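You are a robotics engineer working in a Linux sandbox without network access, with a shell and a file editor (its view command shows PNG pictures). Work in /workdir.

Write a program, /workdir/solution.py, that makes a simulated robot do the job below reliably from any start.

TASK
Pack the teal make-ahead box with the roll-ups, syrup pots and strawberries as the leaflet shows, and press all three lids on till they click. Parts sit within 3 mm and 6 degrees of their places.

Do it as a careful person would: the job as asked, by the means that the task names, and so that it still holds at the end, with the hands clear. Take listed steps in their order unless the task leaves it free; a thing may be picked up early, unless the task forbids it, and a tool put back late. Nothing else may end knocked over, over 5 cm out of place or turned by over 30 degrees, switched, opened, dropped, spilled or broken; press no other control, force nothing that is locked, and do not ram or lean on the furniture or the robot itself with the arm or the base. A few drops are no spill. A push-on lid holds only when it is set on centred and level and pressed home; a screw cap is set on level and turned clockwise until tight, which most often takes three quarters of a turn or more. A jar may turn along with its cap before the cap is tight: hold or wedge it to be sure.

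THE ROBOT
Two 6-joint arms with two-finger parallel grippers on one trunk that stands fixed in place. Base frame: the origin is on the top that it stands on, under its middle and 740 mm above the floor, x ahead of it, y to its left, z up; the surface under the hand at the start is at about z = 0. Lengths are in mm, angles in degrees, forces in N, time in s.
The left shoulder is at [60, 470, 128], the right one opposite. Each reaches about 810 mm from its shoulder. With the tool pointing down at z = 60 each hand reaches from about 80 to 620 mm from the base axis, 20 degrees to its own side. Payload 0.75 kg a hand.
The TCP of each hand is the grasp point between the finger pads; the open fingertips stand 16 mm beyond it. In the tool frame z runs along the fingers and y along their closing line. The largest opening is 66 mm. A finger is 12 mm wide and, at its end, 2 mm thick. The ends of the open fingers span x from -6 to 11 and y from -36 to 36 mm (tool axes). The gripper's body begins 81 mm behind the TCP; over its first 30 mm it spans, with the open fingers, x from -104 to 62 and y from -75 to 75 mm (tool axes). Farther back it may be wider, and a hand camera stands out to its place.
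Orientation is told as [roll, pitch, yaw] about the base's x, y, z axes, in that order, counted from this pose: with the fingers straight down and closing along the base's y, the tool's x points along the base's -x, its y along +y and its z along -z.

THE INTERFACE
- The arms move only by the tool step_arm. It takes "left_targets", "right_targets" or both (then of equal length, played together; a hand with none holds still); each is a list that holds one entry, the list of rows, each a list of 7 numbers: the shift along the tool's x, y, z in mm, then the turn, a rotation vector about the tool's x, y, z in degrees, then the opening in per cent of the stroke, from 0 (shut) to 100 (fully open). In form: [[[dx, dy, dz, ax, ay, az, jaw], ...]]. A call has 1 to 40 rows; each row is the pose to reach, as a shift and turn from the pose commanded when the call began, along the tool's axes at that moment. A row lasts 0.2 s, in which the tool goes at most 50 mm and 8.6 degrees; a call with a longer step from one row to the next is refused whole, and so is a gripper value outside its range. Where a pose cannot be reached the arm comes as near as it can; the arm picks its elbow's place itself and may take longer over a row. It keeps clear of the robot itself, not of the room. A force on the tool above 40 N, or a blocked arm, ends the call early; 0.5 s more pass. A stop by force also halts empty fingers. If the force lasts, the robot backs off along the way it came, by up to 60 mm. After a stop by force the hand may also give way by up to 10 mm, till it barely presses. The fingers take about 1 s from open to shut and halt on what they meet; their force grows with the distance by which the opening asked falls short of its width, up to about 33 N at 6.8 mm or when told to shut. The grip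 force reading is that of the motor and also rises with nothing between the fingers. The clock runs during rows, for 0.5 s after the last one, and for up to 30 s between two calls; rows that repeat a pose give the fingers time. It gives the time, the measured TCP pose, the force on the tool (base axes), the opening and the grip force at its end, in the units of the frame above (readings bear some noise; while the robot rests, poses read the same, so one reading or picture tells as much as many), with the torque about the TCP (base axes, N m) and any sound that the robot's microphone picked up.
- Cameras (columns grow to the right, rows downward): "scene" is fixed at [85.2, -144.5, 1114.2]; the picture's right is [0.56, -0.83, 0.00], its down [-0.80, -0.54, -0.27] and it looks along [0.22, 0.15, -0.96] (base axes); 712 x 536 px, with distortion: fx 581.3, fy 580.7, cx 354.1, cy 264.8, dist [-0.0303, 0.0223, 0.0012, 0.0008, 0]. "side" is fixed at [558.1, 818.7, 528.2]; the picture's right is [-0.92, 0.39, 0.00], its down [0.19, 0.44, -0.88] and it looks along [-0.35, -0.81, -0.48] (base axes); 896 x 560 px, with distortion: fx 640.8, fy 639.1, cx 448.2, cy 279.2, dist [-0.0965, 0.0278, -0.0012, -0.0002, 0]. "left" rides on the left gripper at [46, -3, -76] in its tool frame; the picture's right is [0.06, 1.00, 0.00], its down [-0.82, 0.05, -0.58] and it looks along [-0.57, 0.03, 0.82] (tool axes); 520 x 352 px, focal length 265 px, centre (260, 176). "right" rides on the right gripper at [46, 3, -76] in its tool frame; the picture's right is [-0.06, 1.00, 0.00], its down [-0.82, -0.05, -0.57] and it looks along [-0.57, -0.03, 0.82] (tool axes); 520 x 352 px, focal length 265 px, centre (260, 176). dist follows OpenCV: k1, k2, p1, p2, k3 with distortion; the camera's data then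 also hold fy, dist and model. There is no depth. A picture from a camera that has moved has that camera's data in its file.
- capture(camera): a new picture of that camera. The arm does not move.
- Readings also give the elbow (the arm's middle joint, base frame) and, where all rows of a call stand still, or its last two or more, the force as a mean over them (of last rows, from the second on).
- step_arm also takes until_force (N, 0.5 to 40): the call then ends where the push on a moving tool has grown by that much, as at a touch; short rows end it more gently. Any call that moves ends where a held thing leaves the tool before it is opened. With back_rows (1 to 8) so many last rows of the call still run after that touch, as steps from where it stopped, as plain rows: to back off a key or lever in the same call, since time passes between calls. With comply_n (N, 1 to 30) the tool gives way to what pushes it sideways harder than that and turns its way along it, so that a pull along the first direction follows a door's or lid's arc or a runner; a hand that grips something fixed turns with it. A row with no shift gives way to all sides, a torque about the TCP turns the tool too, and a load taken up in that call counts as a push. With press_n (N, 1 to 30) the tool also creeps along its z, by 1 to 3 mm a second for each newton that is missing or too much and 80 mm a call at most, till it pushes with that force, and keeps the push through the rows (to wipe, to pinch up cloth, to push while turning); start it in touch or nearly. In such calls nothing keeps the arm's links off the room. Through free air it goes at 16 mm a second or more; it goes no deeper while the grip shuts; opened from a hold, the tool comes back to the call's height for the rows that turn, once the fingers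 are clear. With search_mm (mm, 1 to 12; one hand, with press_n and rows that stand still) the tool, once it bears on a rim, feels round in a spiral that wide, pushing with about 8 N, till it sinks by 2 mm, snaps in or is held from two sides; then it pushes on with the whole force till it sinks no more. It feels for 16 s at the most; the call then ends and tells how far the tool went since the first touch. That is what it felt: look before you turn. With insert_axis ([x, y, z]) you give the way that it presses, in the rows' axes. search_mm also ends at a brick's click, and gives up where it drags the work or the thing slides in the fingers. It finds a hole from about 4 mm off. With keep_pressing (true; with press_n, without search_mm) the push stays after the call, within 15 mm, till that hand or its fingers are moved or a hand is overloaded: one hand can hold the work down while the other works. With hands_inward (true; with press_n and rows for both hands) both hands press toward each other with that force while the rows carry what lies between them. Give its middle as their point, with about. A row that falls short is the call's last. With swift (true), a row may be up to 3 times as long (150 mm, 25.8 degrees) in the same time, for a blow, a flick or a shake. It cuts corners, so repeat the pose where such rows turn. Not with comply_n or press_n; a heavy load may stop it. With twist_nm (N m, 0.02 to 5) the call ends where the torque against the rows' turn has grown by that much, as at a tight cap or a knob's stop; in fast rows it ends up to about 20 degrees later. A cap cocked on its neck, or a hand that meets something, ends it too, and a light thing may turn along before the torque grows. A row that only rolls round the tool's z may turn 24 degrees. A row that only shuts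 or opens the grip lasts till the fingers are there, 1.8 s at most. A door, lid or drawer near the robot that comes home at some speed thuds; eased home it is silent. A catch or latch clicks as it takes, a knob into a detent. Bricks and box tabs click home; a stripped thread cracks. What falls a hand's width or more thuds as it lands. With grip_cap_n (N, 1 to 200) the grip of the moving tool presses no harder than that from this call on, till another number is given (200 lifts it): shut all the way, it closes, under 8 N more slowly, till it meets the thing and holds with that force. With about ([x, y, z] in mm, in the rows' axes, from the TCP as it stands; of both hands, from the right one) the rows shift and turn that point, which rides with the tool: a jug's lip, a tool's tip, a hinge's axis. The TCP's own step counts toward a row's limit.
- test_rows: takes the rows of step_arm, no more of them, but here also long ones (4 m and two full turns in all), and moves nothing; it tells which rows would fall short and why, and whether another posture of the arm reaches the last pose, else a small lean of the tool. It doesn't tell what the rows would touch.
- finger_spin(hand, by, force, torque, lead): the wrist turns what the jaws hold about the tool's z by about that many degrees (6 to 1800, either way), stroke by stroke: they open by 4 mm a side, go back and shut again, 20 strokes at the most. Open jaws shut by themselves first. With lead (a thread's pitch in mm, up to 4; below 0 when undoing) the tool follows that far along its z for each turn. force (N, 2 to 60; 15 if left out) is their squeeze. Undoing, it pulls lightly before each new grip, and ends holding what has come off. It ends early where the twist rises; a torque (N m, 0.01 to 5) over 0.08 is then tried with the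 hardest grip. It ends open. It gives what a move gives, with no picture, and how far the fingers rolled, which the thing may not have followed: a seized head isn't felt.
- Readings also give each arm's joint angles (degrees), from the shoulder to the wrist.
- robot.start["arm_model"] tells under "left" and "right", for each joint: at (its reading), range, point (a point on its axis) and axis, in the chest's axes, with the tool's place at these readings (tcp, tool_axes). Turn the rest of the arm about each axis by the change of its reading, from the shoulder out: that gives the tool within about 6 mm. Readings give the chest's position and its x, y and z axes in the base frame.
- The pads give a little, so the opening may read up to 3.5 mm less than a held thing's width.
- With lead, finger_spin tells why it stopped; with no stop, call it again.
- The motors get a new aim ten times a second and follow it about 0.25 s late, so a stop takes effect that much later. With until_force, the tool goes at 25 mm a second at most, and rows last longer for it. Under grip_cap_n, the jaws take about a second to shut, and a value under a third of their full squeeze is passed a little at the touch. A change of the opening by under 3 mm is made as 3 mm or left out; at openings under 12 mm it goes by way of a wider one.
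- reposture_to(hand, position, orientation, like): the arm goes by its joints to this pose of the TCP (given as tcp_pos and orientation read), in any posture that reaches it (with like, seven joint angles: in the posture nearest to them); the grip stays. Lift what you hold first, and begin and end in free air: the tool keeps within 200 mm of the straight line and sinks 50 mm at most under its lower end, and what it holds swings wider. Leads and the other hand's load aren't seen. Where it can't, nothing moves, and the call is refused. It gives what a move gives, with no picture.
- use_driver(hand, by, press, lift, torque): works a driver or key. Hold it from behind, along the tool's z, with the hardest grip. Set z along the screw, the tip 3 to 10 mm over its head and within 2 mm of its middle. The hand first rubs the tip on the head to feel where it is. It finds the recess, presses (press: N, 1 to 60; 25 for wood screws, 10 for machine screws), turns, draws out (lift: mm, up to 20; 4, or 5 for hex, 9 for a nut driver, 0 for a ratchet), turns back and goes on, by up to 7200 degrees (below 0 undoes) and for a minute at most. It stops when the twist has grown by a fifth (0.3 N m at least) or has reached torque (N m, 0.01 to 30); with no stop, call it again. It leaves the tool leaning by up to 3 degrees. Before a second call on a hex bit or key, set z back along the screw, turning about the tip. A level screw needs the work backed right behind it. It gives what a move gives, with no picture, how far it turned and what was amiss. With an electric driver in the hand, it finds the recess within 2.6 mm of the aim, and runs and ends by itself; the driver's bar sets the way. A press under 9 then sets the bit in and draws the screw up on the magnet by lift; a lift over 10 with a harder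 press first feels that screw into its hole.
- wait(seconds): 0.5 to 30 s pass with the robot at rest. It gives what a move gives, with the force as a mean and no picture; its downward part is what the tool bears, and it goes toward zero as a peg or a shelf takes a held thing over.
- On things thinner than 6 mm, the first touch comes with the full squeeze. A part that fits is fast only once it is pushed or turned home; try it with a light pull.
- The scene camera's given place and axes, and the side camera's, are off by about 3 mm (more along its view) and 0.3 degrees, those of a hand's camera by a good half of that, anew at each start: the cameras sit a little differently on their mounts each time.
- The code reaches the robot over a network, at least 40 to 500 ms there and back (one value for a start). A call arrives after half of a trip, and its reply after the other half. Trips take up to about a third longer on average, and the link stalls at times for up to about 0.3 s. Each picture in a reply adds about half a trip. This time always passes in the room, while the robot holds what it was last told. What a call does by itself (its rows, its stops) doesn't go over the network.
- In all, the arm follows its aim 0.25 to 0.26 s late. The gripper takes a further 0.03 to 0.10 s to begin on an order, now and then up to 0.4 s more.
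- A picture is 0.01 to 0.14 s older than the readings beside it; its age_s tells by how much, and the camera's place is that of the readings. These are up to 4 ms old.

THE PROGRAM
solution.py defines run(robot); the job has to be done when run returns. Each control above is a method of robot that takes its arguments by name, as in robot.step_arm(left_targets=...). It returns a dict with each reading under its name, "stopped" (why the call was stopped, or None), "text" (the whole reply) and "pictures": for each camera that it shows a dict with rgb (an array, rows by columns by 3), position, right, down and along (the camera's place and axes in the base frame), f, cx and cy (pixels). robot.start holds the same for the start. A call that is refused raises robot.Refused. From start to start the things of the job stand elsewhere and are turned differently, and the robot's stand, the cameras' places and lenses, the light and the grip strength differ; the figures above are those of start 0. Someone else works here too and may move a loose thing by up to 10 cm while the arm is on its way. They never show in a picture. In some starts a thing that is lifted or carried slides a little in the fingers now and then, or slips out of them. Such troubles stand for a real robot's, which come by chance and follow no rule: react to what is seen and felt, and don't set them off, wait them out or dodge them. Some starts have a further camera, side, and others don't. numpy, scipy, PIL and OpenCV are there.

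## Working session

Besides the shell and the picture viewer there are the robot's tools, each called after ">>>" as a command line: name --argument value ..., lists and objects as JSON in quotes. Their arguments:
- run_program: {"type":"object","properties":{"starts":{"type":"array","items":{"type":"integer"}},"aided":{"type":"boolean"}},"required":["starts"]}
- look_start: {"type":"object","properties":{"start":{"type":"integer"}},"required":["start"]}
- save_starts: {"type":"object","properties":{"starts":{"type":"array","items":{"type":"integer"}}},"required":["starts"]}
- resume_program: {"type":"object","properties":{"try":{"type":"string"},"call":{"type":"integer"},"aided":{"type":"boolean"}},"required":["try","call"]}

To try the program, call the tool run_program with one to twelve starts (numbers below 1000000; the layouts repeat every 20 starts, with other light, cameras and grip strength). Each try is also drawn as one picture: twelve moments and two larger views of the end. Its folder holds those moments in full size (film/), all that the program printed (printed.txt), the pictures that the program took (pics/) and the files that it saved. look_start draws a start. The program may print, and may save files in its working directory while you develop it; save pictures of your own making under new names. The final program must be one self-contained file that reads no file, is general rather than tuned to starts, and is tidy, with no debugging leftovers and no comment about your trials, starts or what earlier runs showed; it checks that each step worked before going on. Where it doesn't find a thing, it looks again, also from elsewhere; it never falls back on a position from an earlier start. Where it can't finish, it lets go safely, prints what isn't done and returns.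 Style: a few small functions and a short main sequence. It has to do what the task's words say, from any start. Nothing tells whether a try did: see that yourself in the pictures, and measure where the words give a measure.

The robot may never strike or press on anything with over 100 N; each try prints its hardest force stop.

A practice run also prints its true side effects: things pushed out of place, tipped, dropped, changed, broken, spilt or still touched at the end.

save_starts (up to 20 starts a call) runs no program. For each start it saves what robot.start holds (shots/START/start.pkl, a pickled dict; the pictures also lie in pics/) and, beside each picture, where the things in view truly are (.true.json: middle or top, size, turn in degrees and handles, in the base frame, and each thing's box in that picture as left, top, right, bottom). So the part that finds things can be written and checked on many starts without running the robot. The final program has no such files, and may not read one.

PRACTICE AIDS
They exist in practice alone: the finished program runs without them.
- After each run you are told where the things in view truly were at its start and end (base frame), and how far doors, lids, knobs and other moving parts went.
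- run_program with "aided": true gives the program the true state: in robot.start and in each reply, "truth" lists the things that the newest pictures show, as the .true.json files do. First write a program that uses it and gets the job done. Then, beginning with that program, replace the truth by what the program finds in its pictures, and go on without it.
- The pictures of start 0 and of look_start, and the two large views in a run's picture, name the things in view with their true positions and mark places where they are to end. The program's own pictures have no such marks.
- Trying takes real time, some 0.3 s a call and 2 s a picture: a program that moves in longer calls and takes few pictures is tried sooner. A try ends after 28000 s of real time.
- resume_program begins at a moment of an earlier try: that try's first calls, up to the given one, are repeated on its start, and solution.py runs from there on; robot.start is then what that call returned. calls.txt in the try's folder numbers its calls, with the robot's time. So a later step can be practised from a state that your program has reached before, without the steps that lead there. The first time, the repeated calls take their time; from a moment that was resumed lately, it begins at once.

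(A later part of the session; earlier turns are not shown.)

```bash
cd /workdir; cat dev/src/g_job.py
```

```text
# ---------------------------------------------------------------- finding

STATIONS = [(x, y, 10) for x, n in ((120, 2), (260, 3), (400, 3)) for y in 150 * np.arange(-n, n + 1)]
VIEWS = [(40, 42, 290), (0, 55, 350), (-36, 55, 350), (-40, 42, 290)]     # swerve, slant and distance


def visit(room, arm, target, *view):
    """Points a hand's camera at a target as well as it can, the other hand being out of the way."""
    other, tool = room.other(arm), arm.overview(target, *view)
    if apart(other.pose, tool) < 280:
        other.park()
    arm.jaw = STROKE
    if arm.strain(tool) < 1.3:
        with suppress(Setback):
            arm.travel(tool)


def spot(room, thing, target, swerves=(0,)):
    """Looks for a thing round a point, with the free hand that gets there best and as much broadside on as it can."""
    arm = min(room.free_arms(), key=lambda arm: arm.strain(arm.overview(target)))
    slants = [abs(wrap(heading(arm.overview(target, swerve)) - heading(thing.place()), 180)) for swerve in swerves]
    visit(room, arm, target, swerves[np.argmax(slants)])
    return room.look(arm.side, thing)[thing]


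def whereabouts(room, thing):
    """Points at which to seek a lost thing: its last place, those that the scene camera hints at, the whole table."""
    last = (*thing.place()[:2, 3], 10)
    if thing.place()[2, 3] > -50:
        yield last
    for arm in room.arms.values():
        arm.park()
    hints = [sighting.place for sighting in room.sightings(room.capture("scene"), thing)[:3]]
    thing.hunches = thing.hunches[:1] + hints
    yield from (hint[:3, 3] for hint in hints)
    yield from sorted(STATIONS, key=lambda station: norm(np.subtract(station, last)))


def confirm(room, thing):
    """Seeks a thing that has just been sighted afresh from another side, till two looks agree or it is gone."""
    for swerves in ((40, -40), (15, -15), (40, -40)):
        first = thing.place()
        thing.hunches = [] if thing.perched else [first]
        thing.lose()
        if not spot(room, thing, first[:3, 3], swerves) or apart(first, thing.place()) < 40:
            return


def find(room, thing):
    """Seeks a thing if it is lost."""
    for arm in room.arms.values():
        load = room.load(arm)
        if load and not thing.known and not room.look(room.other(arm).side, thing)[thing] and load.kind is LID:
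            put_back(room, arm)
    targets = whereabouts(room, thing)
    while not thing.known:
        target = next(targets, None)
        if target is None:
            raise Stuck(f"the {thing.kind.name} is nowhere to be seen")
        if spot(room, thing, target):
            confirm(room, thing)


def calibrate(room, arm):
    """Looks at the box from several sides, till each of them agrees with the others."""
    agreed = 0
    for view in VIEWS * 3:
        find(room, room.box)
        visit(room, arm, carried(room.box.place(), (0, 0, 30)), *view)
        agreed = agreed + 1 if room.calibrate_arm(arm) else 1
        if agreed == len(VIEWS):
            return


def check_find(room, thing):
    """Has a find from above borne out from near by, and a plate also broadside on, which shows where it ends."""
    if thing.known and thing.kind.plate:
        thing.loosen(variances(10, 0, 0, 0, 0, 0))
    if thing.known and (thing.rough or thing.kind.plate):
        if not spot(room, thing, thing.place()[:3, 3], (50, -50) if thing.kind.plate else (0,)):
            thing.lose()


def survey(room):
    """Finds the things from above, calibrates the arms, and checks each find."""
    for arm in room.arms.values():
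        arm.park()
        room.calibrate_mount(arm.side)
    room.look("scene", *room.things)
    for arm in room.arms.values():
        calibrate(room, arm)
        visit(room, arm, room.box.place()[:3, 3] + np.multiply(SHOULDERS[arm.side], (0, 0.65, 0)))
        room.look(arm.side)
        arm.park()
    for thing in room.things:
        if thing.kind is not TRAY:
            check_find(room, thing)
            find(room, thing)


# ---------------------------------------------------------------- planning

CLEAR = 80                # at this height the fingertips pass over everything
CARRY = 100               # how high the underside of a carried thing is


@dataclass(eq=False)
class Seat:
    """Where a part belongs, on the part in the seat base or else on the table."""

    kind: Kind
    base: object
    pose: np.ndarray
    meet: float           # from this far above it, the part may touch something
    drop: float = -1      # this far above it, the part is let go
    shy: float = 0        # how much higher than elsewhere the fingers take it here
    widest: float = STROKE  # how far the fingers may open as they let it go
    play: float = 3       # how far it may lie off sideways
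    stress: tuple = (1, 1)  # how much a miss along x and along y counts
    snaps: bool = False
    thing: Thing = None
    lead: tuple = (0, 0)  # how far it is aimed off, against the misses so far
    tries: int = 0
    done: bool = False

    def leeway(self):
        """Half of the way from a loose base to its own place."""
        loose = self.base and self.base.drop > 0
        return (self.base.place() - self.base.thing.place())[:2, 3] / 2 if loose else np.zeros(2)

    def place(self):
        """Its pose in the room; where its base lies off its own place, it meets that halfway."""
        if not self.base:
            return self.pose
        return level(*self.leeway()) @ upright(self.base.thing.place(), 0) @ self.pose

    def bases(self):
        return [*self.base.bases(), self.base.thing] if self.base else []

    def jostle(self):
        """Allows for what it stands on having been nudged."""
        for base in self.bases():
            base.loosen(base.kind.doubt(0.8, 0, 0))

    def tool(self, turn, height=0):
        """The pose of the tool that holds the part here."""
        return self.place() @ level(*self.lead, height, turn) @ inv(self.thing.pose)

    def offset(self):
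        """How far the part is off: sideways, upward at its highest end, and in angle."""
        kind, T = self.kind, inv(self.place()) @ self.thing.place()
        cosine = max(min(level(yaw=turn)[:3, k] @ T[:3, k] for k in kind.axes) for turn in kind.turns)
        ends = kind.shape.bounds[-1, :2] * (1, 2 in kind.axes)
        angle = np.degrees(np.arccos(min(cosine, 1)))
        aside = abs(T[:2, 3]) + abs(self.leeway() @ self.place()[:2, :2])
        return np.array([norm(aside * self.stress), T[2, 3] + abs(T[2, :2]) @ ends, angle])

    def aim_off(self):
        """Makes up for a small miss the next time."""
        miss = (inv(self.place()) @ self.thing.place())[:2, 3] * np.minimum(self.stress, 1) ** 2
        if norm(miss) < 4:
            self.lead = np.clip(self.lead - 0.6 * miss, -2, 2)

    def filled(self, margin=0):
        return (self.offset() < np.add((self.play, 3.5, 4.5), np.multiply((0.2, 0, 0.3), self.tries)) + margin).all()

    def nearly_filled(self):
        return self.drop > 0 and (self.offset() < (15, 4, 35)).all()

    def upset(self):
        """Whether the empty box has been moved well away, or a part is gone or, lying loose, has been nudged."""
        if not self.base:
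            return self.done and not self.thing.bears() and not self.filled(15)
        return self.done and not (self.thing.known and (self.drop < 0 or self.filled(0.5)))


def free_spot(room):
    """The place for the box, clear of other things, where both hands reach it best."""
    slab = Shape([BOX.shape.bounds], 8)
    spots = [level(x, y, 0, -90) for x, y in product(range(175, 330, 5), range(-65, 130, 5))]
    spots.sort(key=lambda spot: apart(spot, level(195, 5)))
    return next((spot for spot in spots if room.clearance(slab, spot, room.box) > 12), upright(room.box.place(), 0))


def elbow_room(room, thing, tool, jaw):
    """How near the hand comes to the neighbours of a thing."""
    return room.clearance(hand_shape(round(jaw)), tool, thing)


def jaw_for(room, thing, tool):
    """The widest opening round a thing that its neighbours allow."""
    jaws = np.minimum(thing.kind.girth(inv(thing.place()) @ tool) + np.array([16, 12, 9, 6, 4]), STROKE)
    gaps = np.array([elbow_room(room, thing, tool, jaw) for jaw in jaws])
    return jaws[np.argmax(gaps >= min(2, gaps.max() - 0.3))]


def awkwardness(room, arm, thing, tool, girth):
    strain = max(arm.strain(tool), arm.strain(raised(tool, CARRY)))
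    if strain > 1.3:
        return 10 * strain
    gaps = np.array([elbow_room(room, thing, tool, girth + more) for more in (-2, 7)])
    return strain ** 4 + (np.maximum(5 - gaps, 0) ** 2).sum() / 60


def swerve_cost(arm, A, B):
    """A small cost for how far the wrist rolls between two tool poses."""
    return abs(joint_angles(arm.side, A)[5] - joint_angles(arm.side, B)[5]) / 1500


def options(room, thing, goal, fishing):
    """The cost of each arm and grip for taking a part from where it is to a goal."""
    for arm, grip in product(room.free_arms(), thing.kind.grips(fishing)):
        grips, girth = [level(yaw=turn) @ grip for turn in thing.kind.turns], thing.kind.girth(grip)
        ends = [(awkwardness(room, arm, thing, goal @ grip, girth), goal @ grip) for grip in grips]
        ends = sorted(ends, key=lambda end: end[0])[:4]
        for grip in grips:
            tool = upright(thing.place()) @ grip
            cost = min(cost + swerve_cost(arm, tool, end) for cost, end in ends)
            cost += awkwardness(room, arm, thing, tool, girth)
            cost += apart(tool, arm.pose) / 2000 + swerve_cost(arm, arm.pose, tool) / 2
            cost += 0.3 * sum(norm(twist(inv(tool) @ failed) * (3, 3, 3, 1, 1, 1)) < 20 for failed in thing.tried)
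            off_centre = thing.kind.soft and abs(carried(grip, PAD)[0]) > 5
            yield cost + 0.2 * norm(grip[:2, 2]) + 0.15 * off_centre, arm, grip


def plan(room, seat):
    """The best arm and grip, and whether they take the part to its seat or only out of a corner of the box."""
    thing = seat.thing
    plans = [(*option, True) for option in options(room, thing, seat.place(), False)]
    if thing.parent and thing.origin is not None and seat.offset()[0] > 4:
        plans += [(cost + 2, *way, False) for cost, *way in options(room, thing, thing.origin, True)]
    return min(plans, key=lambda option: option[0])[1:]


# ---------------------------------------------------------------- handling

def backed(tool, height):
    """The tool drawn back along its axis till its tips are at least this high."""
    return tool @ pose((0, 0, max(0, height - carried(tool, PAD)[2]) / tool[2, 2]))


def above(thing, grip, height):
    """The pose of the open hand that looks at a thing on its way to a grip."""
    return backed(upright(thing.place()) @ grip, height) @ pose((thing.kind.peek, 0, 0))


def watch(room, arm, seat, busy=None):
    """Posts a hand where it sees a seat from the side; parks it if it holds something or would be in the way."""
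    target, out = (*seat.place()[:2, 3], 50), np.sign(SHOULDERS[arm.side][1])
    post = min((arm.viewpoint(target, -yaw * out, 55, 350) for yaw in (110, 118, 126)),
               key=lambda tool: max(arm.strain(tool), 1.1))
    if room.load(arm) or arm.strain(post) > 1.3 or busy is not None and apart(post, busy) < 150:
        arm.park()
    elif norm(arm.miss(post)) > 25:
        arm.jaw = STROKE
        arm.travel(post)


def inspect(room, arm, seat, verdict=None):
    """Measures a part at its seat with the hand over it and with the other one.

    Tells whether the part is seen, plainly missing (False) or neither, counting in an earlier verdict.
    """
    part, bases = seat.thing, seat.bases()
    near = room.look(arm.side, *bases, part)
    far = room.look(room.other(arm).side, *bases, *[part] * (part.held() or not near.get(part)))
    verdict = either(verdict, near.get(part), far.get(part))
    if part.held():
        feel(arm, part)
        verdict = either(verdict, room.measure(room.shots[arm.side], part))
        if verdict is False or part.pose[2, 2] > -0.82:
            give_up_hold(room, arm)
    hidden = part.kind is LID and room.box.covers(part.place())
    insist(room.box, hidden or either(near.get(room.box), far.get(room.box)) is not False)
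    return verdict


def either(*verdicts):
    return max((verdict for verdict in verdicts if verdict is not None), default=None)


def insist(thing, there):
    if not there:
        thing.lose()
        raise Setback(f"the {thing.kind.name} is not where it was")


def feel(arm, thing):
    if not thing.kind.fills(arm.opening):
        raise Setback(f"the {thing.kind.name} is not between the fingers")


def approach(room, arm, seat, grip):
    """Brings the open hand over a part and measures it, from high and from low."""
    thing = seat.thing
    thing.tried.append(upright(thing.place()) @ grip)
    hover = backed(thing.tried[-1], thing.span_z()[1] + 85)
    watch(room, room.other(arm), seat, hover)
    arm.jaw = STROKE
    arm.travel(min(hover @ pose((35, 0, 0)), hover, key=lambda tool: max(arm.strain(tool), 0.9)))
    verdict = room.look(arm.side, *thing.ancestors(), thing)[thing]
    insist(thing, verdict or thing.parent)
    arm.move(above(thing, grip, max(CLEAR, thing.span_z()[1] + 18)))
    if thing.parent:
        insist(thing, inspect(room, arm, seat, verdict) is not False)
    else:
        insist(thing, room.look(arm.side, thing)[thing])


def grasp(room, arm, thing, grip):
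    """Closes the hand on the thing below it."""
    kind, tool = thing.kind, upright(thing.place()) @ grip
    arm.set_jaw(jaw_for(room, thing, tool))
    arm.move(above(thing, grip, thing.span_z()[1] + 5), pace=8, until_force=15)
    insist(thing, room.look(arm.side, thing)[thing] is not False)
    tool = upright(thing.place()) @ grip
    arm.move(tool, pace=5, touch=True, until_force=15)
    if norm(arm.miss(tool)) > 4.5:
        raise Setback(f"the fingers do not get round the {kind.name}")
    arm.set_jaw(0, grip_cap_n=kind.squeeze)
    insist(thing, kind.fills(arm.opening))
    if thing.origin is None or not thing.parent:
        thing.origin = upright(thing.place())
    thing.hold(arm, grip)


def pick_up(room, arm, thing, grip):
    grasp(room, arm, thing, grip)
    arm.move(raised(arm.pose, 25), pace=6, touch=True)
    feel(arm, thing)
    room.look(arm.side, thing)


def wiggle(arm, goal, radius):
    """Circles the tips round a goal, by the wrist alone."""
    angles = np.arange(1, 13) * np.pi / 5
    sizes = np.degrees(radius / 240) * np.r_[0.5, np.ones(9), 0.5, 0]
    turns = sizes[:, None] * np.c_[np.sin(angles), np.cos(angles), 2 * np.sin(1.5 * angles)]
    arm.move(*[goal @ pose((0, 0, -WRIST)) @ pose(turn=turn) @ pose((0, 0, WRIST)) for turn in turns], touch=True)


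def carry(room, arm, seat):
    """Brings the part in a hand just over its seat; gives the turn in which it will go in."""
    thing = seat.thing
    turn = min(seat.kind.turns, key=lambda turn: awkwardness(room, arm, thing, seat.tool(turn), seat.kind.width)
               + swerve_cost(arm, arm.pose, seat.tool(turn)))
    top = CARRY - seat.pose[2, 3] - seat.kind.bottom
    arm.move(raised(arm.pose, max(0, CARRY - thing.span_z()[0])), pace=10, touch=True)
    aside = [220 * np.sign(SHOULDERS[arm.side][1])] * (seat.kind is LID)    # the lid will hide the box
    for y in [*aside, 0]:
        arm.move(level(y=y) @ seat.tool(turn, top), pace=15)
        watch(room, room.other(arm), seat)
        inspect(room, arm, seat)
    thing.hunches = [seat.place() @ level(yaw=turn)]
    for height in (seat.meet + 14, seat.meet + 4):
        arm.move(seat.tool(turn, min(height, top)), pace=6)
    inspect(room, arm, seat)
    return turn


def lower(room, arm, seat, turn, height):
    """Takes the part in a hand down to a height over its seat, wiggling it if it catches."""
    for radius in (0, 1, 1.8, 2.6, 3.4):
        goal = seat.tool(turn, height)
        if apart(goal, arm.within_reach(goal)) > 5:
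            give_up_hold(room, arm)
        if radius:
            wiggle(arm, goal, radius)
        else:
            arm.move(goal, pace=3, touch=True)
        arm.steer(goal)
        if height > seat.meet:
            return
        if radius or height > seat.meet - 6.5 or height == seat.drop > 0:
            seat.jostle()
            inspect(room, arm, seat)
        if not seat.base or seat.offset()[1] < max(height, 1.5) + 1.5 + 1.5 * seat.tries:
            return
    raise Setback(f"the {seat.kind.name} does not go in")


def insert(room, arm, seat):
    """Takes the part in a hand to its seat and lowers it in, in steps too short to push hard."""
    seat.tries = min(seat.tries + 1, 4)
    turn = carry(room, arm, seat)
    for height in [seat.meet + 2, *np.arange(seat.meet - 5.5, seat.drop + 1, -7), seat.drop]:
        lower(room, arm, seat, turn, height)
        if seat.drop < 0 and height < seat.meet and seat.offset()[0] > seat.play + 0.5 + 0.5 * seat.tries:
            raise Setback(f"the {seat.kind.name} goes in beside its slot")
    if seat.drop > 0:
        arm.settle(seat.tool(turn, seat.drop))
    leave(room, arm, seat)


def open_up(arm, jaw):
    """Opens the fingers; if they wedge themselves between ribs, shuts them and opens them a little higher up."""
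    low, jaw = arm.pose, max(jaw, arm.opening + 3.2)
    arm.set_jaw(jaw)
    arm.move(low @ pose((0, 0, -13)), pace=4, touch=True)
    if arm.opening < arm.jaw - 1.2:
        arm.move(low, pace=3, touch=True)
        arm.set_jaw(0)
        arm.move(raised(low, 5), pace=3, touch=True)
        arm.set_jaw(jaw)


def let_go(room, arm, thing, z, base=None, widest=STROKE):
    """Opens the fingers round a thing, which settles at about the height z, and draws them back."""
    open_up(arm, min(jaw_for(room, thing, arm.pose), widest))
    doubt = BOX.doubt(3, 0.3, 0.15) if thing is room.box else thing.kind.doubt(1.2, 0.8, 0.8)
    thing.rest(upright(thing.place(), z), doubt, base)
    arm.move(backed(arm.pose, max(CLEAR, thing.span_z()[1] + 18)), pace=8, touch=True)


def leave(room, arm, seat):
    let_go(room, arm, seat.thing, seat.pose[2, 3], seat.base and seat.base.thing, seat.widest)
    seat.jostle()


def shift(room, arm, seat, grip):
    """Moves a part that lies loose in its seat to its place."""
    if seat.tries > 1:
        seat.aim_off()
    seat.tries = min(seat.tries + 1, 4)
    grasp(room, arm, seat.thing, raised(grip, seat.shy))
    turn = min(seat.kind.turns, key=lambda turn: abs(wrap(heading(seat.tool(turn)) - heading(arm.pose))))
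    arm.move(raised(arm.pose, 3.5), seat.tool(turn, 3.5), pace=2, touch=True)
    seat.jostle()
    inspect(room, arm, seat)
    arm.settle(seat.tool(turn, min(seat.drop, 3.5)))
    leave(room, arm, seat)


def put_back(room, arm):
    """Sets what a hand holds down where it lay outside the box."""
    thing = room.load(arm)
    height = arm.pose[2, 3] + CARRY - thing.span_z()[0]
    arm.travel(thing.origin @ inv(thing.pose), height, pace=10, touch=True)
    let_go(room, arm, thing, thing.origin[2, 3])


def give_up_hold(room, arm):
    """Puts back a part that has tipped in the fingers, so that it can be taken afresh."""
    name = room.load(arm).kind.name
    put_back(room, arm)
    raise Setback(f"the {name} has tipped in the fingers")


def press(room, arm, seat):
    """Presses on the middle of a lid with the shut fingers, harder and harder till it clicks."""
    lid = seat.thing
    tools = [level(*carried(lid.place(), (0, 0, lid.kind.top)), yaw) @ DOWN @ pose(-np.array(PAD)) for yaw in ROUND]
    tool = min(tools, key=lambda tool: max(arm.strain(tool), 0.7) + swerve_cost(arm, arm.pose, tool)
               - elbow_room(room, lid, tool, 8) / 50)
    arm.set_jaw(8, grip_cap_n=200)
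    arm.move(backed(tool, lid.span_z()[1] + 40))
    if arm.opening > 11:
        raise Setback("the fingers do not shut")
    arm.move(raised(tool, 4), pace=6)
    arm.move(raised(tool, -3), pace=3, touch=True)
    for force in (20, 26, 30):
        if not arm.clicked:
            arm.send([arm.aim] * 25, press_n=force)
    arm.draw_back(80)
    seat.jostle()
    return arm.clicked


def recover(room):
    """After a setback: notes what has left the fingers, and draws low hands back."""
    for arm in [*room.arms.values()] * 2:
        thing = room.load(arm)
        with suppress(Setback):
            if thing and thing.kind.fills(arm.opening):
                arm.set_jaw(0)
            if thing and not thing.kind.fills(arm.opening):
                thing.lose()
            if carried(arm.pose, PAD)[2] < CLEAR + 15:
                if arm.jaw == 0 and not room.load(arm):
                    open_up(arm, arm.opening + 9)
                arm.draw_back(70)


def attempt(room, seat):
    """Takes the next step toward filling a seat."""
    thing = seat.thing
    find(room, thing)
    if thing.held():
        return insert(room, thing.parent, seat)
    arm, grip, direct = plan(room, seat)
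    approach(room, arm, seat, grip)
    if seat.filled():
        seat.done = not seat.snaps or room.clicked()
        if seat.done or press(room, arm, seat):
            return
        arm, grip, direct = plan(room, seat)
        approach(room, arm, seat, grip)
    if direct and seat.nearly_filled():
        return shift(room, arm, seat, grip)
    pick_up(room, arm, thing, grip)
    return insert(room, arm, seat) if direct else put_back(room, arm)


def fill(room, seat, taken):
    """Gets a part that isn't taken into a seat, trying again after setbacks."""
    spare = [thing for thing in room.things if thing.kind is seat.kind and thing not in taken]
    seat.thing = seat.thing or min(spare, key=lambda thing: (not thing.known, apart(thing.place(), seat.place())))
    seat.done = False
    for arm in room.arms.values():
        arm.clicked = False
    for _ in range(14):
        try:
            find(room, room.box)
            if seat.base and seat.base.upset():
                fill(room, seat.base, taken)
            attempt(room, seat)
        except Setback as trouble:
            print("Setback:", trouble)
            recover(room)
        if seat.done:
            seat.thing.tried, seat.lead = [], (0, 0)
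            return
    raise Stuck(f"the {seat.kind.name} could not be put in place")


# ---------------------------------------------------------------- the job

def leaflet():
    """The seats in the leaflet's order."""
    box = Seat(BOX, None, level(), 10, play=15)
    rack = Seat(RACK, box, level(-54.4, 0.3, 4.3), 51.7, drop=2.5, shy=2.5, play=1, stress=(0.7, 1.1))
    pots = [Seat(POT, box, level(83, y, 4.4), 6.6) for y in (47, -47)]
    return [box, Seat(LONG, box, level(8, 0, 4, 90), 38.5, play=2),
            Seat(SHORT, box, level(61.1, 0, 4), 38.5, play=2), rack,
            *[Seat(ROLL, rack, level(0, y, 20.5), 9, drop=3, shy=3, play=2, stress=(1, 0.5)) for y in CRADLES],
            *pots, *[Seat(CAP, pot, level(z=30.8), 6.2, snaps=True) for pot in pots],
            *[Seat(BERRY, box, level(36.1, y, 4, 90), 9, drop=5.2, shy=6, widest=44.2, play=2) for y in (47, -47)],
            Seat(LID, box, level(z=49), 7, play=6, snaps=True)]


def review(room, seats):
    """Measures what lies in the box once more, with each hand from above."""
    parts, verdicts = [seat for seat in seats if seat.base and seat.done], []
    for arm in room.arms.values():
        visit(room, arm, carried(room.box.place(), (0, 0, 30)), 0, 20, 240)
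        verdicts.append(room.look(arm.side, room.box, *[seat.thing for seat in parts if seat.drop > 0]))
    for seat in parts:
        if seat.kind is not POT and either(*[seen.get(seat.thing) for seen in verdicts]) is False:
            seat.thing.lose()


def finish(room):
    """Sets down whatever is still held, and parks the hands."""
    for arm in room.arms.values():
        try:
            if room.load(arm):
                put_back(room, arm)
            arm.park()
        except Setback as trouble:
            print("Setback:", trouble)


def run(robot):
    room, seats = Room(robot), leaflet()
    try:
        survey(room)
        seats[0].pose = free_spot(room)
        for seat in seats:
            if seat.kind is LID:
                review(room, seats)
            for due in [*filter(Seat.upset, seats), seat]:
                fill(room, due, [other.thing for other in seats])
    except (Setback, Stuck) as trouble:
        print("Stopped:", trouble)
    finish(room)
    undone = [seat.kind.name for seat in seats if not seat.done]
    print("Not done: " + ", ".join(undone) if undone else "The box is packed and its three lids have clicked.")
```

```bash
cd /workdir; cat dev/exp_rel2.py; cat dev/relsum.py; cat dev/dbg.py; ls runs | tail -15; ls runs/053_start0 | head
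```

```text
VAR = dict(step=None)
_measure2 = Room.measure
Room.measure = lambda self, shot, thing, slacks=(): None if getattr(thing, 'fake', 0) else _measure2(self, shot, thing, slacks)


def true_berry(thing):
    c = [t for t in DBG['truth'] or [] if t['name'] == 'garnish strawberry']
    return min(c, key=lambda t: norm(t['centre'] - thing.place()[:3, 3]))


def undo(room, seat, home):
    """truth-based righting on the tray"""
    b = seat.thing; sign = -1
    for k in range(5):
        find(room, b); arm, grip, _ = plan(room, seat)
        grip = min([level(*BERRY.holds[0]) @ level(yaw=s) @ DOWN @ pose((-PAD[0], 0, BERRY.past - PAD[2])) for s in (0, 180)], key=lambda g: abs(joint_angles(arm.side, upright(b.place()) @ g)[5]))
        if k == 0 and any(t['name'] == 'garnish strawberry' and norm(t['centre'] - b.place()[:3, 3]) < 30 for t in DBG['truth']) and true_berry(b)['tilt'] < 4: return True
        approach(room, arm, seat, grip); t = true_berry(b)
        if t['tilt'] < 4: return True
        if t['tilt'] > 50: return False
        if abs(t['tilt'] - 29) < 2: phi = 29
        else: phi = sign * t['tilt']
        P = level(*b.place()[:3, 3], t['yaw'])
        pick = P @ pose((0, 0, 8)) @ pose(turn=(-phi / 2, 0, 0)) @ pose((0, 0, -8)) @ grip
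        arm.set_jaw(56); arm.move(backed(pick, 40), pace=10); arm.move(pick, pace=5); arm.settle(pick)
        arm.set_jaw(0, grip_cap_n=5); rel = inv(P) @ arm.pose
        arm.move(raised(arm.pose, 8), pace=4, touch=True)
        goal = home @ pose((0, 0, 16)) @ pose(turn=(phi, 0, 0)) @ pose((0, 0, -15))
        arm.move(raised(goal @ rel, 7), pace=4); arm.move(goal @ rel, pace=2, touch=True)
        arm.set_jaw(47); b.rest(home, BERRY.doubt(2, .5, .5)); arm.move(backed(arm.pose, 80), pace=8)
        room.look(arm.side, b); t2 = true_berry(b); say('\nUNDO', t['tilt'], phi, t2['tilt'])
        if t2['tilt'] > t['tilt'] + 5: sign = -sign
    return False


def run(robot):
    import random
    try:
        robot = Spy(robot); room = Room(robot); seats = leaflet(); survey(room); seats[0].pose = free_spot(room)
        fill(room, seats[0], []); fakes = []
        for seat in seats:
            if seat.kind in (LONG, SHORT, POT, CAP):
                f = Thing(room.belief, seat.kind); f.restart(seat.base.pose @ seat.pose if seat.kind is CAP else seat.pose, np.zeros((6, 6)), room.box); f.fake = True; fakes.append(f)
        room.things += fakes
        def faking(on):
            for f in fakes: f.known = on
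        S = [s for s in seats if s.kind is BERRY]; B = [t for t in room.things if t.kind is BERRY]
        for s, b in zip(S, B): s.thing = b; s.home = upright(b.place()); s.y = s.pose[1, 3]
        rnd = random.Random(int(robot.start['left_tcp_pos'][0] * 1000)); t0 = time.time(); n = 0; start = DBG['calls']
        trials = TRIALS(); rnd.shuffle(trials)
        while trials and S and DBG['calls'] - start < LIMIT:
            DBG['log'].clear(); n += 1; seat = S[n % len(S)]; b = seat.thing
            try:
                VAR['step'] = None; faking(False); BERRY.holds = [(0, 0, 11.2, 90)]
                if b.held(): put_back(room, b.parent)
                find(room, room.box); find(room, b)
                if b.parent:
                    arm = room.arms['left']; grips = [level(-4, 0, 14.5, s) @ DOWN @ pose((-PAD[0], 0, 4 - PAD[2])) for s in (0, 180)]
                    grip = min(grips, key=lambda g: max(arm.strain(upright(b.place()) @ g), arm.strain(seat.home @ g)))
                    room.other(arm).park(); arm.jaw = STROKE; arm.travel(above(b, grip, 80)); insist(b, room.look(arm.side, room.box, b)[b] is not False)
                    pick_up(room, arm, b, grip); b.origin = raised(seat.home, 0.5); put_back(room, arm); room.look(arm.side, b)
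                else: room.look('left', b)
                if not undo(room, seat, seat.home): S.remove(seat); print('gave up on a berry'); continue
                drop, hop = trials.pop(); faking(True); off = np.array([rnd.choice((-2.5, 2.5)), rnd.uniform(-1, 1)]) * (rnd.random() < .5)
                seat.drop = drop; seat.pose = level(36.1 + off[0], seat.y + off[1], 4, 90); seat.tries = 0; VAR['hop'] = hop
                arm, grip, _ = plan(room, seat); approach(room, arm, seat, grip); pick_up(room, arm, b, grip)
                insert(room, arm, seat)
                for what in (drop, 'hop%s' % hop):
                    used = arm; arm, grip, _ = plan(room, seat); approach(room, arm, seat, grip); t = true_berry(b)
                    box = [true_pose(x) for x in DBG['truth'] if x['name'] == 'make-ahead box'][0]; T = inv(box) @ true_pose(t)
                    say('\nRES', 0, what, 44, 0, used.side, round(seat.y), 'true %.1f %.1f %.0f tilt %s' % (*(T - seat.pose)[:2, 3], heading(T) - 90, t['tilt']))
                    if t['tilt'] > 7 or what != drop: break
                    seat.pose = level(36.1, seat.y, 4, 90); shift(room, arm, seat, grip)
            except Setback as e:
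                say('\nSetback', e); VAR['step'] = None; recover(room)
        finish(room)
    except Exception: print(traceback.format_exc())
import sys,glob,re,collections
import numpy as np
R=[]
for pat in sys.argv[1:]:
  for f in sorted(glob.glob(f'/workdir/runs/{pat}*/trace.txt')):
    L=open(f).read().split('\n'); pend=None
    for i,l in enumerate(L):
        if l.startswith('-- let_go strawberry box'):
            held=[x for x in L[:i] if x.startswith('  #')][-1]
            g=lambda x:[float(v) for v in re.search(r'[lr] \(([-\d.]+) ([-\d.]+) ([-\d.]+) \|.*tilt ([\d.]+)\) o([\d.]+)',x).groups()]
            pend=g(held),g(L[i+1]),g(L[i+2]),re.search(r'#(\d+)',L[i+1]).group(1)
        if l.startswith('RES'):
            w=l.split(); R.append(dict(run=f.split('/')[-2],drop=w[2],step=w[3],lean=w[4],arm=w[5],y=w[6],dx=float(w[8]),dy=float(w[9]),yaw=float(w[10]),tilt=float(w[12]),z=pend[0][2],o0=pend[0][4],o1=pend[1][4],rise=pend[2][2]-pend[1][2],call=pend[3]))
def show(name,S):
    if not S: return
    ok=[r for r in S if r['tilt']<8]
    print('%-26s n=%3d rolled %2d  off %2d  dx %.1f±%.1f dy %.1f±%.1f z %.1f'%(name,len(S),len(S)-len(ok),sum(np.hypot(r['dx'],r['dy'])>2.5 for r in ok),*[f([r[k] for r in ok]) for k in('dx','dy') for f in(np.mean,np.std)],np.mean([r['z'] for r in S])))
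show('all',R)
for keys in (['drop'],['step'],['lean'],['y'],['arm'],['step','drop'],['step','lean']):
    for v in sorted({tuple(r[k] for k in keys) for r in R}): show(str(keys)+' '.join(v),[r for r in R if tuple(r[k] for k in keys)==v])
for r in R:
    if r['tilt']>=8: print(*r.values())


# ================================================================ development only
import os, pickle, time, builtins, traceback
np.set_printoptions(precision=2, suppress=True, linewidth=200)
NAMES = {'make-ahead box': BOX, 'long divider': LONG, 'short divider': SHORT, 'roll-up rack': RACK, 'french toast roll-up': ROLL,
         'syrup pot': POT, 'syrup pot lid': CAP, 'garnish strawberry': BERRY, 'make-ahead box lid': LID}
DBG = dict(n=0, log=[], fits=[], truth=None, room=None, calls=0, reply=None)
LOGF = open(os.environ.get('TRACE', 'trace.txt'), 'w')
def say(*a, **k): builtins.print(*a, file=LOGF, **k); LOGF.flush()
def print(*a): builtins.print(*a); say('\nPRINT', *a)
def truth_of(r):
    t = r.get('truth')
    return None if t is None else (t['things'] if isinstance(t, dict) else t)
def true_pose(t):
    k = NAMES[t['name']]
    return level(t['centre'][0], t['centre'][1], t['centre'][2] - (k.top + k.bottom) / 2, t['yaw'])
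def show(T): return '(%.1f %.1f %.1f | %.1f tilt %.1f)' % (*T[:3, 3], heading(T), np.degrees(np.arccos(min(1, abs(T[2, 2])))))
def packed(r):
    r = dict(r); r['pictures'] = {n: {**p, 'rgb': cv2.imencode('.png', p['rgb'][:, :, ::-1])[1]} for n, p in r.get('pictures', {}).items()}
    return r
class Spy:
    def __init__(s, r): s.r = r; s.Refused = r.Refused; s.start = r.start; DBG['log'].append(dict(kind='start', r=packed(r.start)))
    def step_arm(s, **k):
        DBG['calls'] += 1; DBG['reply'] = r = s.r.step_arm(**k); DBG['log'].append(dict(kind='step', k=k, r=packed(r))); return r
    def capture(s, camera):
        DBG['calls'] += 1; r = s.r.capture(camera=camera); DBG['truth'] = truth_of(r); q = packed(r); DBG['pic'] = q['pictures'][camera]
        DBG['log'].append(dict(kind='capture', camera=camera, r=q)); return r
_send = Arm.send
def send(self, aims, **o):
    try: _send(self, aims, **o)
    finally:
        r = DBG['reply']; s = self.side
        extra = [l for l in r['text'].split('\n') if l and not l.startswith(('left_', 'right_', 'chest', 'clock', 'stops so far', 'left joints', 'right joints'))]
        say(f"\n  #{DBG['calls']} t={r['clock']:.0f} {s[0]} {show(self.pose)} o{self.opening} F{r[s + '_contact_force']} g{r[s + '_grasp_force']}", o or '', r['stopped'] or '', extra or '', end='')
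        DBG['log'].append(dict(kind='move', side=s, r={k: v for k, v in r.items() if k not in ('pictures', 'truth')}, aim=self.aim, way=self.way.copy(), pose=self.pose))
Arm.send = send
_move = Arm.move
def move(self, *goals, **o):
    _move(self, *goals, **o); say(' miss', self.miss(goals[-1]).round(1), end=''); DBG['log'][-1]['goal'] = goals[-1]; DBG['log'][-1]['opt'] = o
Arm.move = move
_measure = Room.measure
_fit = Room.fit
def fit(self, *a):
    f = _fit(self, *a); DBG.setdefault('each', []).append(f); return f
Room.fit = fit
def measure(self, shot, thing, slacks=()):
    DBG['each'] = []; before = thing.place(); ok = _measure(self, shot, thing, slacks)
    each = ' '.join('-' if f is None else '%.2f/%.2f/%.0f' % (f.share, f.score, f.surprise) for f in DBG['each'])
    if ok is not None or slacks or DBG['each'][0]: DBG['fits'].append((thing, ok, twist(inv(before) @ thing.place()), each if slacks or not ok else ''))
    return ok
Room.measure = measure
def record(self, name):
    cam = self.cameras[name]
    jpg = DBG['pic']['rgb']
    DBG['log'].append(dict(kind='look', n=DBG['n'], name=name, png=jpg, pic={k: v for k, v in DBG['pic'].items() if k != 'rgb'}, cam=cam.place(), truth=DBG['truth'],
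                           things=[(t.kind.name, t.place(), t.parent.side if isinstance(t.parent, Arm) else None, {f[0]: f[1] for f in DBG['fits']}.get(t)) for t in self.known()],
                           arms={s: (a.place(), a.opening, a.angles, a.errors, self.cameras[s].pose) for s, a in self.arms.items()}))
_look = Room.look
def look(self, name, *a, **k):
    DBG['fits'] = []; t0 = time.process_time(); lost = [t for t in a if not t.known]; out = _look(self, name, *a, **k); DBG['n'] += 1
    cam = self.cameras[name]; txt = []
    for thing, ok, d, focus in DBG['fits']:
        s = f"{thing.kind.name}{'' if ok else ' NO' if ok is not None else ' ??'}" + (f' <{focus}>' if focus else '')
        if abs(d).max() > 1.2: s += ' d' + str(d.round(1))
        c = [true_pose(t) for t in DBG['truth'] or [] if NAMES.get(t['name']) is thing.kind]
        if c and ok:
            P = thing.place(); T = min(c, key=lambda T: norm(T[:3, 3] - P[:3, 3])); e = P[:3, 3] - T[:3, 3]
            y = 0 if thing.kind.turns is ROUND else wrap(heading(P) - heading(T), 360 / len(thing.kind.turns))
            if abs(e).max() > 3 or abs(y) > 2.5: s += ' ERR(%.1f %.1f %.1f|%.1f)' % (*e, y)
        if s != thing.kind.name: txt.append(s)
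    txt += [f"SOUGHT {t.kind.name} {show(t.place()) if t.known else 'MISSING'}" for t in lost]
    say(f"\nLOOK {DBG['n']} #{DBG['calls']} {name} {time.process_time() - t0:.1f}s:", '; '.join(txt), end='')
    record(self, name)
    return out
Room.look = look
_cal = Room.calibrate_arm
def cal(self, arm):
    DBG['fits'] = []; scores = []; f0 = Room.fit
    def spy(s, *a): f = f0(s, *a); scores.append('-' if f is None else '%.2f/%.2f/%.0f' % (f.share, f.score, f.surprise)); return f
    Room.fit = spy
    try: ok = _cal(self, arm)
    finally: Room.fit = f0
    DBG['n'] += 1; say(f"\nLOOK {DBG['n']} #{DBG['calls']} {arm.side} 0s: CAL <{ok} {' '.join(scores)}>", end=''); record(self, arm.side)
    return ok
Room.calibrate_arm = cal
def _wrap(name):
    f = globals()[name]
    def g(*a, **k):
        say(f"\n-- {name}", *[x.kind.name for x in a if isinstance(x, (Seat, Thing))], *[x.side for x in a if isinstance(x, Arm)], end='')
        return f(*a, **k)
    globals()[name] = g
for _n in ('fill', 'approach', 'grasp', 'shift', 'carry', 'insert', 'let_go', 'press', 'recover'): _wrap(_n)
_lower = lower
def lower(room, arm, seat, turn, height):
    _lower(room, arm, seat, turn, height); say(' OFF', seat.offset().round(1), end='')
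_filled = Seat.filled
def filled(self, margin=0):
    ok = _filled(self, margin)
    if margin and ok: return ok
    say(f"\nCHECK {self.kind.name} {ok} offset {self.offset()} tries {self.tries} rel {twist(inv(self.place()) @ self.thing.place()).round(1)}", end='')
    B = [true_pose(t) for t in DBG['truth'] or [] if t['name'] == 'make-ahead box']
    c = [t for t in DBG['truth'] or [] if NAMES.get(t['name']) is self.kind]
    if B and c and self.base and self.tries:
        t = min(c, key=lambda t: norm(t['centre'] - self.thing.place()[:3, 3])); say(' TRUE in box', show(inv(B[0]) @ true_pose(t)), t['tilt'], end='')
    return ok
Seat.filled = filled
_run = run
def run(robot):
    try: _run(Spy(robot))
    except Exception: print(traceback.format_exc())
    finally: pickle.dump(DBG['log'], open(os.environ.get('LOG', 'log.pkl'), 'wb'))
052_start7
052_start8
052_start9
053_start0
053_start12
053_start13
053_start14
053_start15
053_start16
053_start17
053_start18
053_start19
053_start2
053_start3
053_start7
calls.txt
film
film.png
pics
printed.txt
solution.py
trace.txt
```

```bash
cd /workdir; cat dev/src/c_parts.py dev/src/d_belief.py
```

```text
# ---------------------------------------------------------------- the parts
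# A part's origin is the middle of its underside, a roll-up's is on its axis.
# The box's x points to its pot end.

SIGNS = (-1, 1)
TRAY_FLOOR = 4.3
CRADLES = (64.15, -64.15, 26.1, -26.1)    # where the roll-ups lie across the rack


def box_solids():
    solids = wall(rounded(114.8, 93, 6.8, [(-3.2, 0), (0, 3.2), (0, 55.2), (-0.8, 56), (-2.2, 56),
                                           (-3, 55.2), (-3, 0.5)]))
    ring = wall(rounded(21.65, 21.65, 21.65, [(0, 1), (0, 10.9), (-2.15, 10.9), (-2.15, 1)], 4))
    for s in SIGNS:
        solids += [block((17, 58), (s * y - 1.43, s * y + 1.43), (1, 13)) for y in (20.55, 73.55)]
        solids += [block((56.6, 59.4), (s * 19.4, s * 74.7), (1, 13.01))]
        solids += [block((8.1 + k * 2.6, 8.1 + k * 5.45), (s * 83.3, s * 91), (1, 42.5)) for k in SIGNS]
        solids += [block((106, 113), (s * 2.6, s * 5.45), (1, 42.5))]
        solids += [piece + (83.2, s * 47, 0) for piece in ring]
    return solids + [block((-112.3, 112.3), (-90.5, 90.5), (0.6, 3))]


def divider_solids(half, ribs):
    plate = np.r_[block((4.7 - half, half - 4.7), (-2, 2), [0]), block((-half, half), (-2, 2), (4.7, 46))]
    return [plate] + [block((s * 2.6, s * 5.5), (-6, 6), (0.2, 38.5)) for s in SIGNS if ribs]


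def rack_solids():
    solids = [block((-54, 54), (-86, 86), (0, 3)), block((-29.8, 29.8), (-1.8, 1.8), (1, 40))]
    for s in SIGNS:
        for k in SIGNS:
            solids += [block((s * 50.9, s * 53.9), (k * 12, k * 79), (1, 12))]
            solids += [block((s * 31.2, s * 36.9), (k * y - 1.85, k * y + 1.85), (1, 15))
                       for y in (10.5, 41.65, 48.6, 79.7)]
    return solids


def roll_solids():
    profile = [(10.7, -47.6), (12.8, -44.8), (12.8, 44.8), (10.7, 47.6)]
    return [lathe(profile)[:, [2, 0, 1]]]


def pot_solids():
    collar = rounded(21.4, 21.4, 21.4, [(0, 26.5), (0, 33), (-1.9, 33), (-1.9, 26.5)], 6)
    return [lathe([(18.3, 0), (19.4, 26.6)])] + wall(collar)


def berry_solids():
    profile = [(7.4, -18.5), (11.1, -17.5), (15.1, -12), (16.6, -5), (15.4, 2), (13.2, 9), (9.7, 16),
               (5.6, 22), (1.5, 23.6)]
    lying = level(-0.95, -0.3, 14.2, -9.3) @ pose(turn=(0, 24.2, 0))
    return [carried(lying, lathe(profile, 24)[:, [2, 0, 1]])]


def handle_solids():
    return [np.vstack(rounded(34.8, 7.8, 2, [(0, 12), (0, 25.3), (-1.7, 27)], 2))]


def tray_solids():
    rim = [(-1, 0), (0, 3), (0, 9.5), (-1, 10.5), (-2.5, 10.5), (-3.5, 9.5), (-4, 0.2)]
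    return wall(rounded(160, 155, 14, rim)) + [np.vstack(rounded(158, 153, 12, [(0, 0.1), (0, TRAY_FLOOR)]))]


def both_fingers(finger, opening):
    return [(np.array(finger) + (0, opening / 2, 0)) * (1, s, 1) for s in SIGNS]


PAD = (3, 0, 16)          # the middle of the fingertips, in the tool's frame
FINGER_OUTLINE = [(8.75, 0, 16), (-1.5, 0, 16), (23.2, 36.7, -60), (-29.85, 7.9, -62)]
FINGER = np.r_[block((-1.5, 8.75), (0, 1.5), [16]), block((-18, 18), (1, 18.5), [-24]),
               block((-28, 29), (2.5, 26), [-48]), block((-22, 22), (3, 26), [-78])]
HAND = [block((-22, 22), (-75, 75), (-105, -78.5)), block((-35, 25), (-30, 30), (-240, -100)),
        block((-104, -30), (-32, 32), (-150, -101))]
CAMERA = block((30, 70), (-24, 24), (-100, -62))
HAND_SKIN = Shape(HAND + [CAMERA], 25).points


@lru_cache
def hand_shape(opening):
    """The hand with the space between its fingers, in which nothing else may stand."""
    fingers = both_fingers(FINGER, opening)
    between = np.minimum(0.98 * np.vstack(fingers), (np.inf, np.inf, 8))
    return Shape([*fingers, between, *HAND, CAMERA], 5)


def contrast(more, less, gain):
    """A tint that tells how much the colour channels 'more' outweigh the channels 'less'."""
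    def tint(colours):
        a, b = colours[..., more].mean(-1), colours[..., less].mean(-1)
        return gain * (a - b) / (a + b + 20)
    return tint


def teal(colours):
    return np.clip(contrast([1, 2], [0], 5)(colours), -0.1, 1)


def white(colours):
    return np.log(colours.min(-1) + 20)


def bright(colours):
    return 2 * white(colours)


def golden(colours):
    red, green, blue = np.moveaxis(colours, -1, 0)
    hue = (green - blue) / (abs(red - blue) + 3) + 0.3 * blue / (red + 5)
    return np.clip(np.minimum(WARM(colours), 7.5 * (hue - 0.45)), -0.3, 2)


def yellow(colours):
    red, green, blue = np.moveaxis(colours, -1, 0)
    return np.clip(4 * np.minimum(2 * green - red - blue, red - blue) / (green + 20), -0.1, 2.5)


def black(colours):
    return np.clip((110 - colours.max(-1)) / 50, 0, 1)


WARM, COOL, RED = contrast([0], [2], 2.5), contrast([2], [0], 4), contrast([0], [1], 2.5)
TEAL_RANGE = ((160, 200), (0.36, 2), (20, 999))
WHITE_RANGE = ((-99, 999), (-1, 0.36), (105, 999))
ROUND, HALVES = range(0, 360, 15), (0, 180)
SLANTS = list(product((0, -12, 12, -24, 24), (0, -12, 12)))


@dataclass(eq=False)
class Kind:
    """A kind of thing: how it looks, and how it is held."""

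    name: str
    count: int
    solids: list
    tints: list               # functions of colour, one of which falls across its silhouette
    colours: list             # bounds of hue, saturation and value
    coloured: int = 1         # so many of the first solids show those colours
    rim: float = 0            # the radius of a round rim by which it is told sooner than by colour
    clear: tuple = ()         # further solids, which are milky and show no sure outline
    turns: tuple = HALVES     # the turns about z that leave it the same
    twins: tuple = (0,)       # the turns at which it looks much alike
    plate: bool = False       # it is a thin white plate, which any long bright edge resembles
    holds: tuple = ()         # x, y, z where the fingers may close on it, and the yaw of their closing line from y
    past: float = 0           # how far the fingertips go past that point
    peek: float = 0           # how far back the open hand has to stay for its camera to see the near end
    width: float = 0          # between the fingers
    taper: float = 0          # how much narrower it is where they close across its x
    squeeze: float = 200      # N
    leans: tuple = ((0, 0),)  # how the tool may lean sideways and backward
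    catches: tuple = ()       # further holds, good only for fishing it out of a corner
    soft: bool = False        # it flattens in the grip
    vague: float = 0          # the share by which its size may seem to differ
    swing: tuple = (0.3, 2.5, 0.3)  # how far it is apt to turn between the fingers, in the tool's axes
    axes: tuple = (0, 2)      # those of its axes whose direction can be seen

    def __post_init__(self):
        self.shape = Shape(self.solids)
        self.body = Shape([*self.solids, *self.clear]) if self.clear else self.shape
        self.bottom, self.top = self.body.bounds[[0, -1], 2]

    def doubt(self, shift, rise, tilt):
        """A covariance of its pose, with a yaw that moves its ends about as far as the shift."""
        yaw = 0 if self.turns is ROUND else np.degrees(0.8 * shift / abs(self.shape.bounds[:, :2]).max())
        return variances(shift, shift, rise, tilt, tilt, yaw + 0.1)

    def grips(self, fishing):
        """The poses in which the tool can hold it, apart from those that its symmetry gives."""
        holds, leans = (self.catches, SLANTS) if fishing else (self.holds, self.leans)
        spins, tips = HALVES if len(self.turns) == 1 else [0], pose((-PAD[0], 0, self.past - PAD[2]))
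        return [level(*hold) @ level(yaw=spin) @ pose(turn=(*lean, 0)) @ DOWN @ tips
                for hold, spin, lean in product(holds, spins, leans)]

    def girth(self, grip):
        """Its width between the fingers in this grip."""
        return self.width - self.taper * (1 - grip[0, 1] ** 2)

    def encloses(self, other, T):
        """Whether the middle of another kind of thing at T lies within its bounds."""
        middle, bounds = carried(T, other.shape.bounds.mean(0)), self.body.bounds
        return (abs(middle - bounds.mean(0)) < np.ptp(bounds, axis=0) / 2 + 2).all()

    def fills(self, opening):
        """Whether fingers that have shut to this opening hold it."""
        return max(1.5, self.width - self.taper - 10.5) < opening < self.width + 3


TRAY = Kind("tray", 2, tray_solids(), [COOL], [((-99, 999), (-1, 0.35), (35, 999))], coloured=16, twins=(0, 90))
BOX = Kind("box", 1, box_solids(), [teal], [TEAL_RANGE], coloured=16, turns=(0,), twins=HALVES, vague=0.006,
           holds=[(-113.3, 0, 42, 90), (-14, 91.5, 42), (-14, -91.5, 42)], past=12, width=3, swing=(3, 3, 1))
LID = Kind("box lid", 1, handle_solids(), [teal], [TEAL_RANGE],
           clear=[block((-118.5, 118.5), (-96.5, 96.5), (0, 12))],
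           holds=[(0, 0, 21)], past=4, width=15.6, leans=[(0, 0), (0, -14), (0, 14)])
RACK = Kind("rack", 1, rack_solids(), [WARM], [((17, 31), (0.5, 2), (90, 999))],
            holds=[(0, 0, 30)], past=10, width=3.6)
LONG = Kind("long divider", 1, divider_solids(88.5, True), [white], [WHITE_RANGE], plate=True,
            holds=[(0, 0, 32)], past=6, width=12, leans=[(0, 0), (0, -20), (0, 20)])
SHORT = Kind("short divider", 1, divider_solids(50, False), [white], [WHITE_RANGE], plate=True,
             holds=[(0, 0, 37)], past=10, width=4, leans=[(0, 0), (0, -20), (0, 20)])
ROLL = Kind("roll-up", 4, roll_solids(), [golden], [((27, 40), (0.56, 2), (40, 999))], axes=(0,),
            holds=[(0, 0, 0), (-9, 0, 1.5), (9, 0, 1.5)], past=5, peek=13, width=25.6, squeeze=1.5, soft=True,
            vague=0.015, leans=[(lean, 0) for lean in (0, -11, 11, -17, 17)])
CAP = Kind("pot lid", 2, [lathe([(24.1, 0), (24.1, 10.5)])], [yellow], [((39, 62), (0.52, 2), (60, 999))],
           turns=ROUND, axes=(2,), holds=[(0, 0, 6)], past=3.5, width=48, squeeze=8,
           leans=[(0, 0), (0, 12), (0, 24)])
BERRY = Kind("strawberry", 2, berry_solids(), [RED], [((-15, 12), (0.5, 2), (30, 999))],
             turns=(0,), twins=range(0, 360, 30), axes=(0,),
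             holds=[(0, 0, 11.2, 90)], past=6.5, width=43, taper=10, squeeze=5, swing=(1, 0, 1), vague=0.025,
             leans=list(product((0, -3.5, 3.5), (0, -10, 10))),
             catches=[(0, 0, 16, 90), *[(-4, 0, 17.5, yaw) for yaw in range(-60, 61, 20)]])
POT = Kind("syrup pot", 2, pot_solids(), [contrast([0], [1], 5), bright],
           [((8, 29), (0.25, 2), (40, 999)), WHITE_RANGE],     # glare may turn the syrup white
           rim=20, turns=ROUND, axes=(2,), holds=[(0, 0, 29.5)], past=7, width=42, squeeze=8,
           leans=[(0, 0), (0, -12)])
KINDS = [TRAY, BOX, LID, RACK, ROLL, CAP, BERRY, LONG, SHORT, POT]


# ---------------------------------------------------------------- what is where

class Belief:
    """A Kalman filter over the poses of cameras and things and the errors of the arms."""

    def __init__(self):
        self.links, self.doubt = [], np.zeros((0, 0))

    def add(self, link, doubt):
        self.links.append(link)
        self.doubt = block_diag(self.doubt, doubt)
        return slice(len(self.doubt) - len(doubt), len(self.doubt))

    def between(self, camera, thing):
        """The thing's pose in the camera, its slopes in the filter's state, and its covariance."""
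        place = thing.place()
        J = thing.slopes(place) - camera.slopes(place)
        T = inv(camera.place()) @ place
        shake = adjoint(inv(T)) @ variances(0.2, 0.2, 0.3, 0.05, 0.05, 0.05) @ adjoint(inv(T)).T
        misfit = variances(*[norm(T[:3, 3]) / 1200] * 3, 0.1, 0.1, 0.1)
        misfit[:3, :3] += np.outer(inv(T)[:3, 3], inv(T)[:3, 3]) * thing.vague ** 2
        return T, J, J @ self.doubt @ J.T + shake + misfit

    def update(self, camera, thing, fit):
        so_far = np.zeros(len(self.doubt))
        for _ in range(3):
            T, J, spread = self.between(camera, thing)
            gain = self.doubt @ J.T @ inv(np.eye(6) + fit.information @ spread)
            total = gain @ (fit.information @ (twist(inv(T) @ fit.pose) + J @ so_far) + fit.pull)
            for link in self.links:
                link.correct((total - so_far)[link.span])
            so_far = total
        self.doubt -= gain @ fit.information @ J @ self.doubt
        self.doubt = (self.doubt + self.doubt.T) / 2


class Link:
    """A frame with an uncertain pose, fixed in the room or riding on a parent link."""

    def __init__(self, belief, T, doubt, parent=None, vague=0):
        self.belief, self.pose, self.parent, self.vague = belief, T, parent, vague
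        self.span = belief.add(self, doubt)

    def place(self):
        return self.parent.place() @ self.pose if self.parent else self.pose

    def ancestors(self):
        return [self.parent, *self.parent.ancestors()] if self.parent else []

    def own_slopes(self):
        return np.eye(6)

    def slopes(self, frame):
        """How a frame that rides on this link moves with the filter's state."""
        J = self.parent.slopes(frame) if self.parent else np.zeros((6, len(self.belief.doubt)))
        J[:, self.span] = adjoint(inv(frame) @ self.place()) @ self.own_slopes()
        return J

    def correct(self, step):
        self.pose = nudged(self.pose, step)

    def loosen(self, doubt):
        self.belief.doubt[self.span, self.span] += doubt

    def restart(self, T, doubt, parent=None):
        self.pose, self.parent = T, parent
        self.belief.doubt[self.span] = self.belief.doubt[:, self.span] = 0
        self.loosen(doubt)
```

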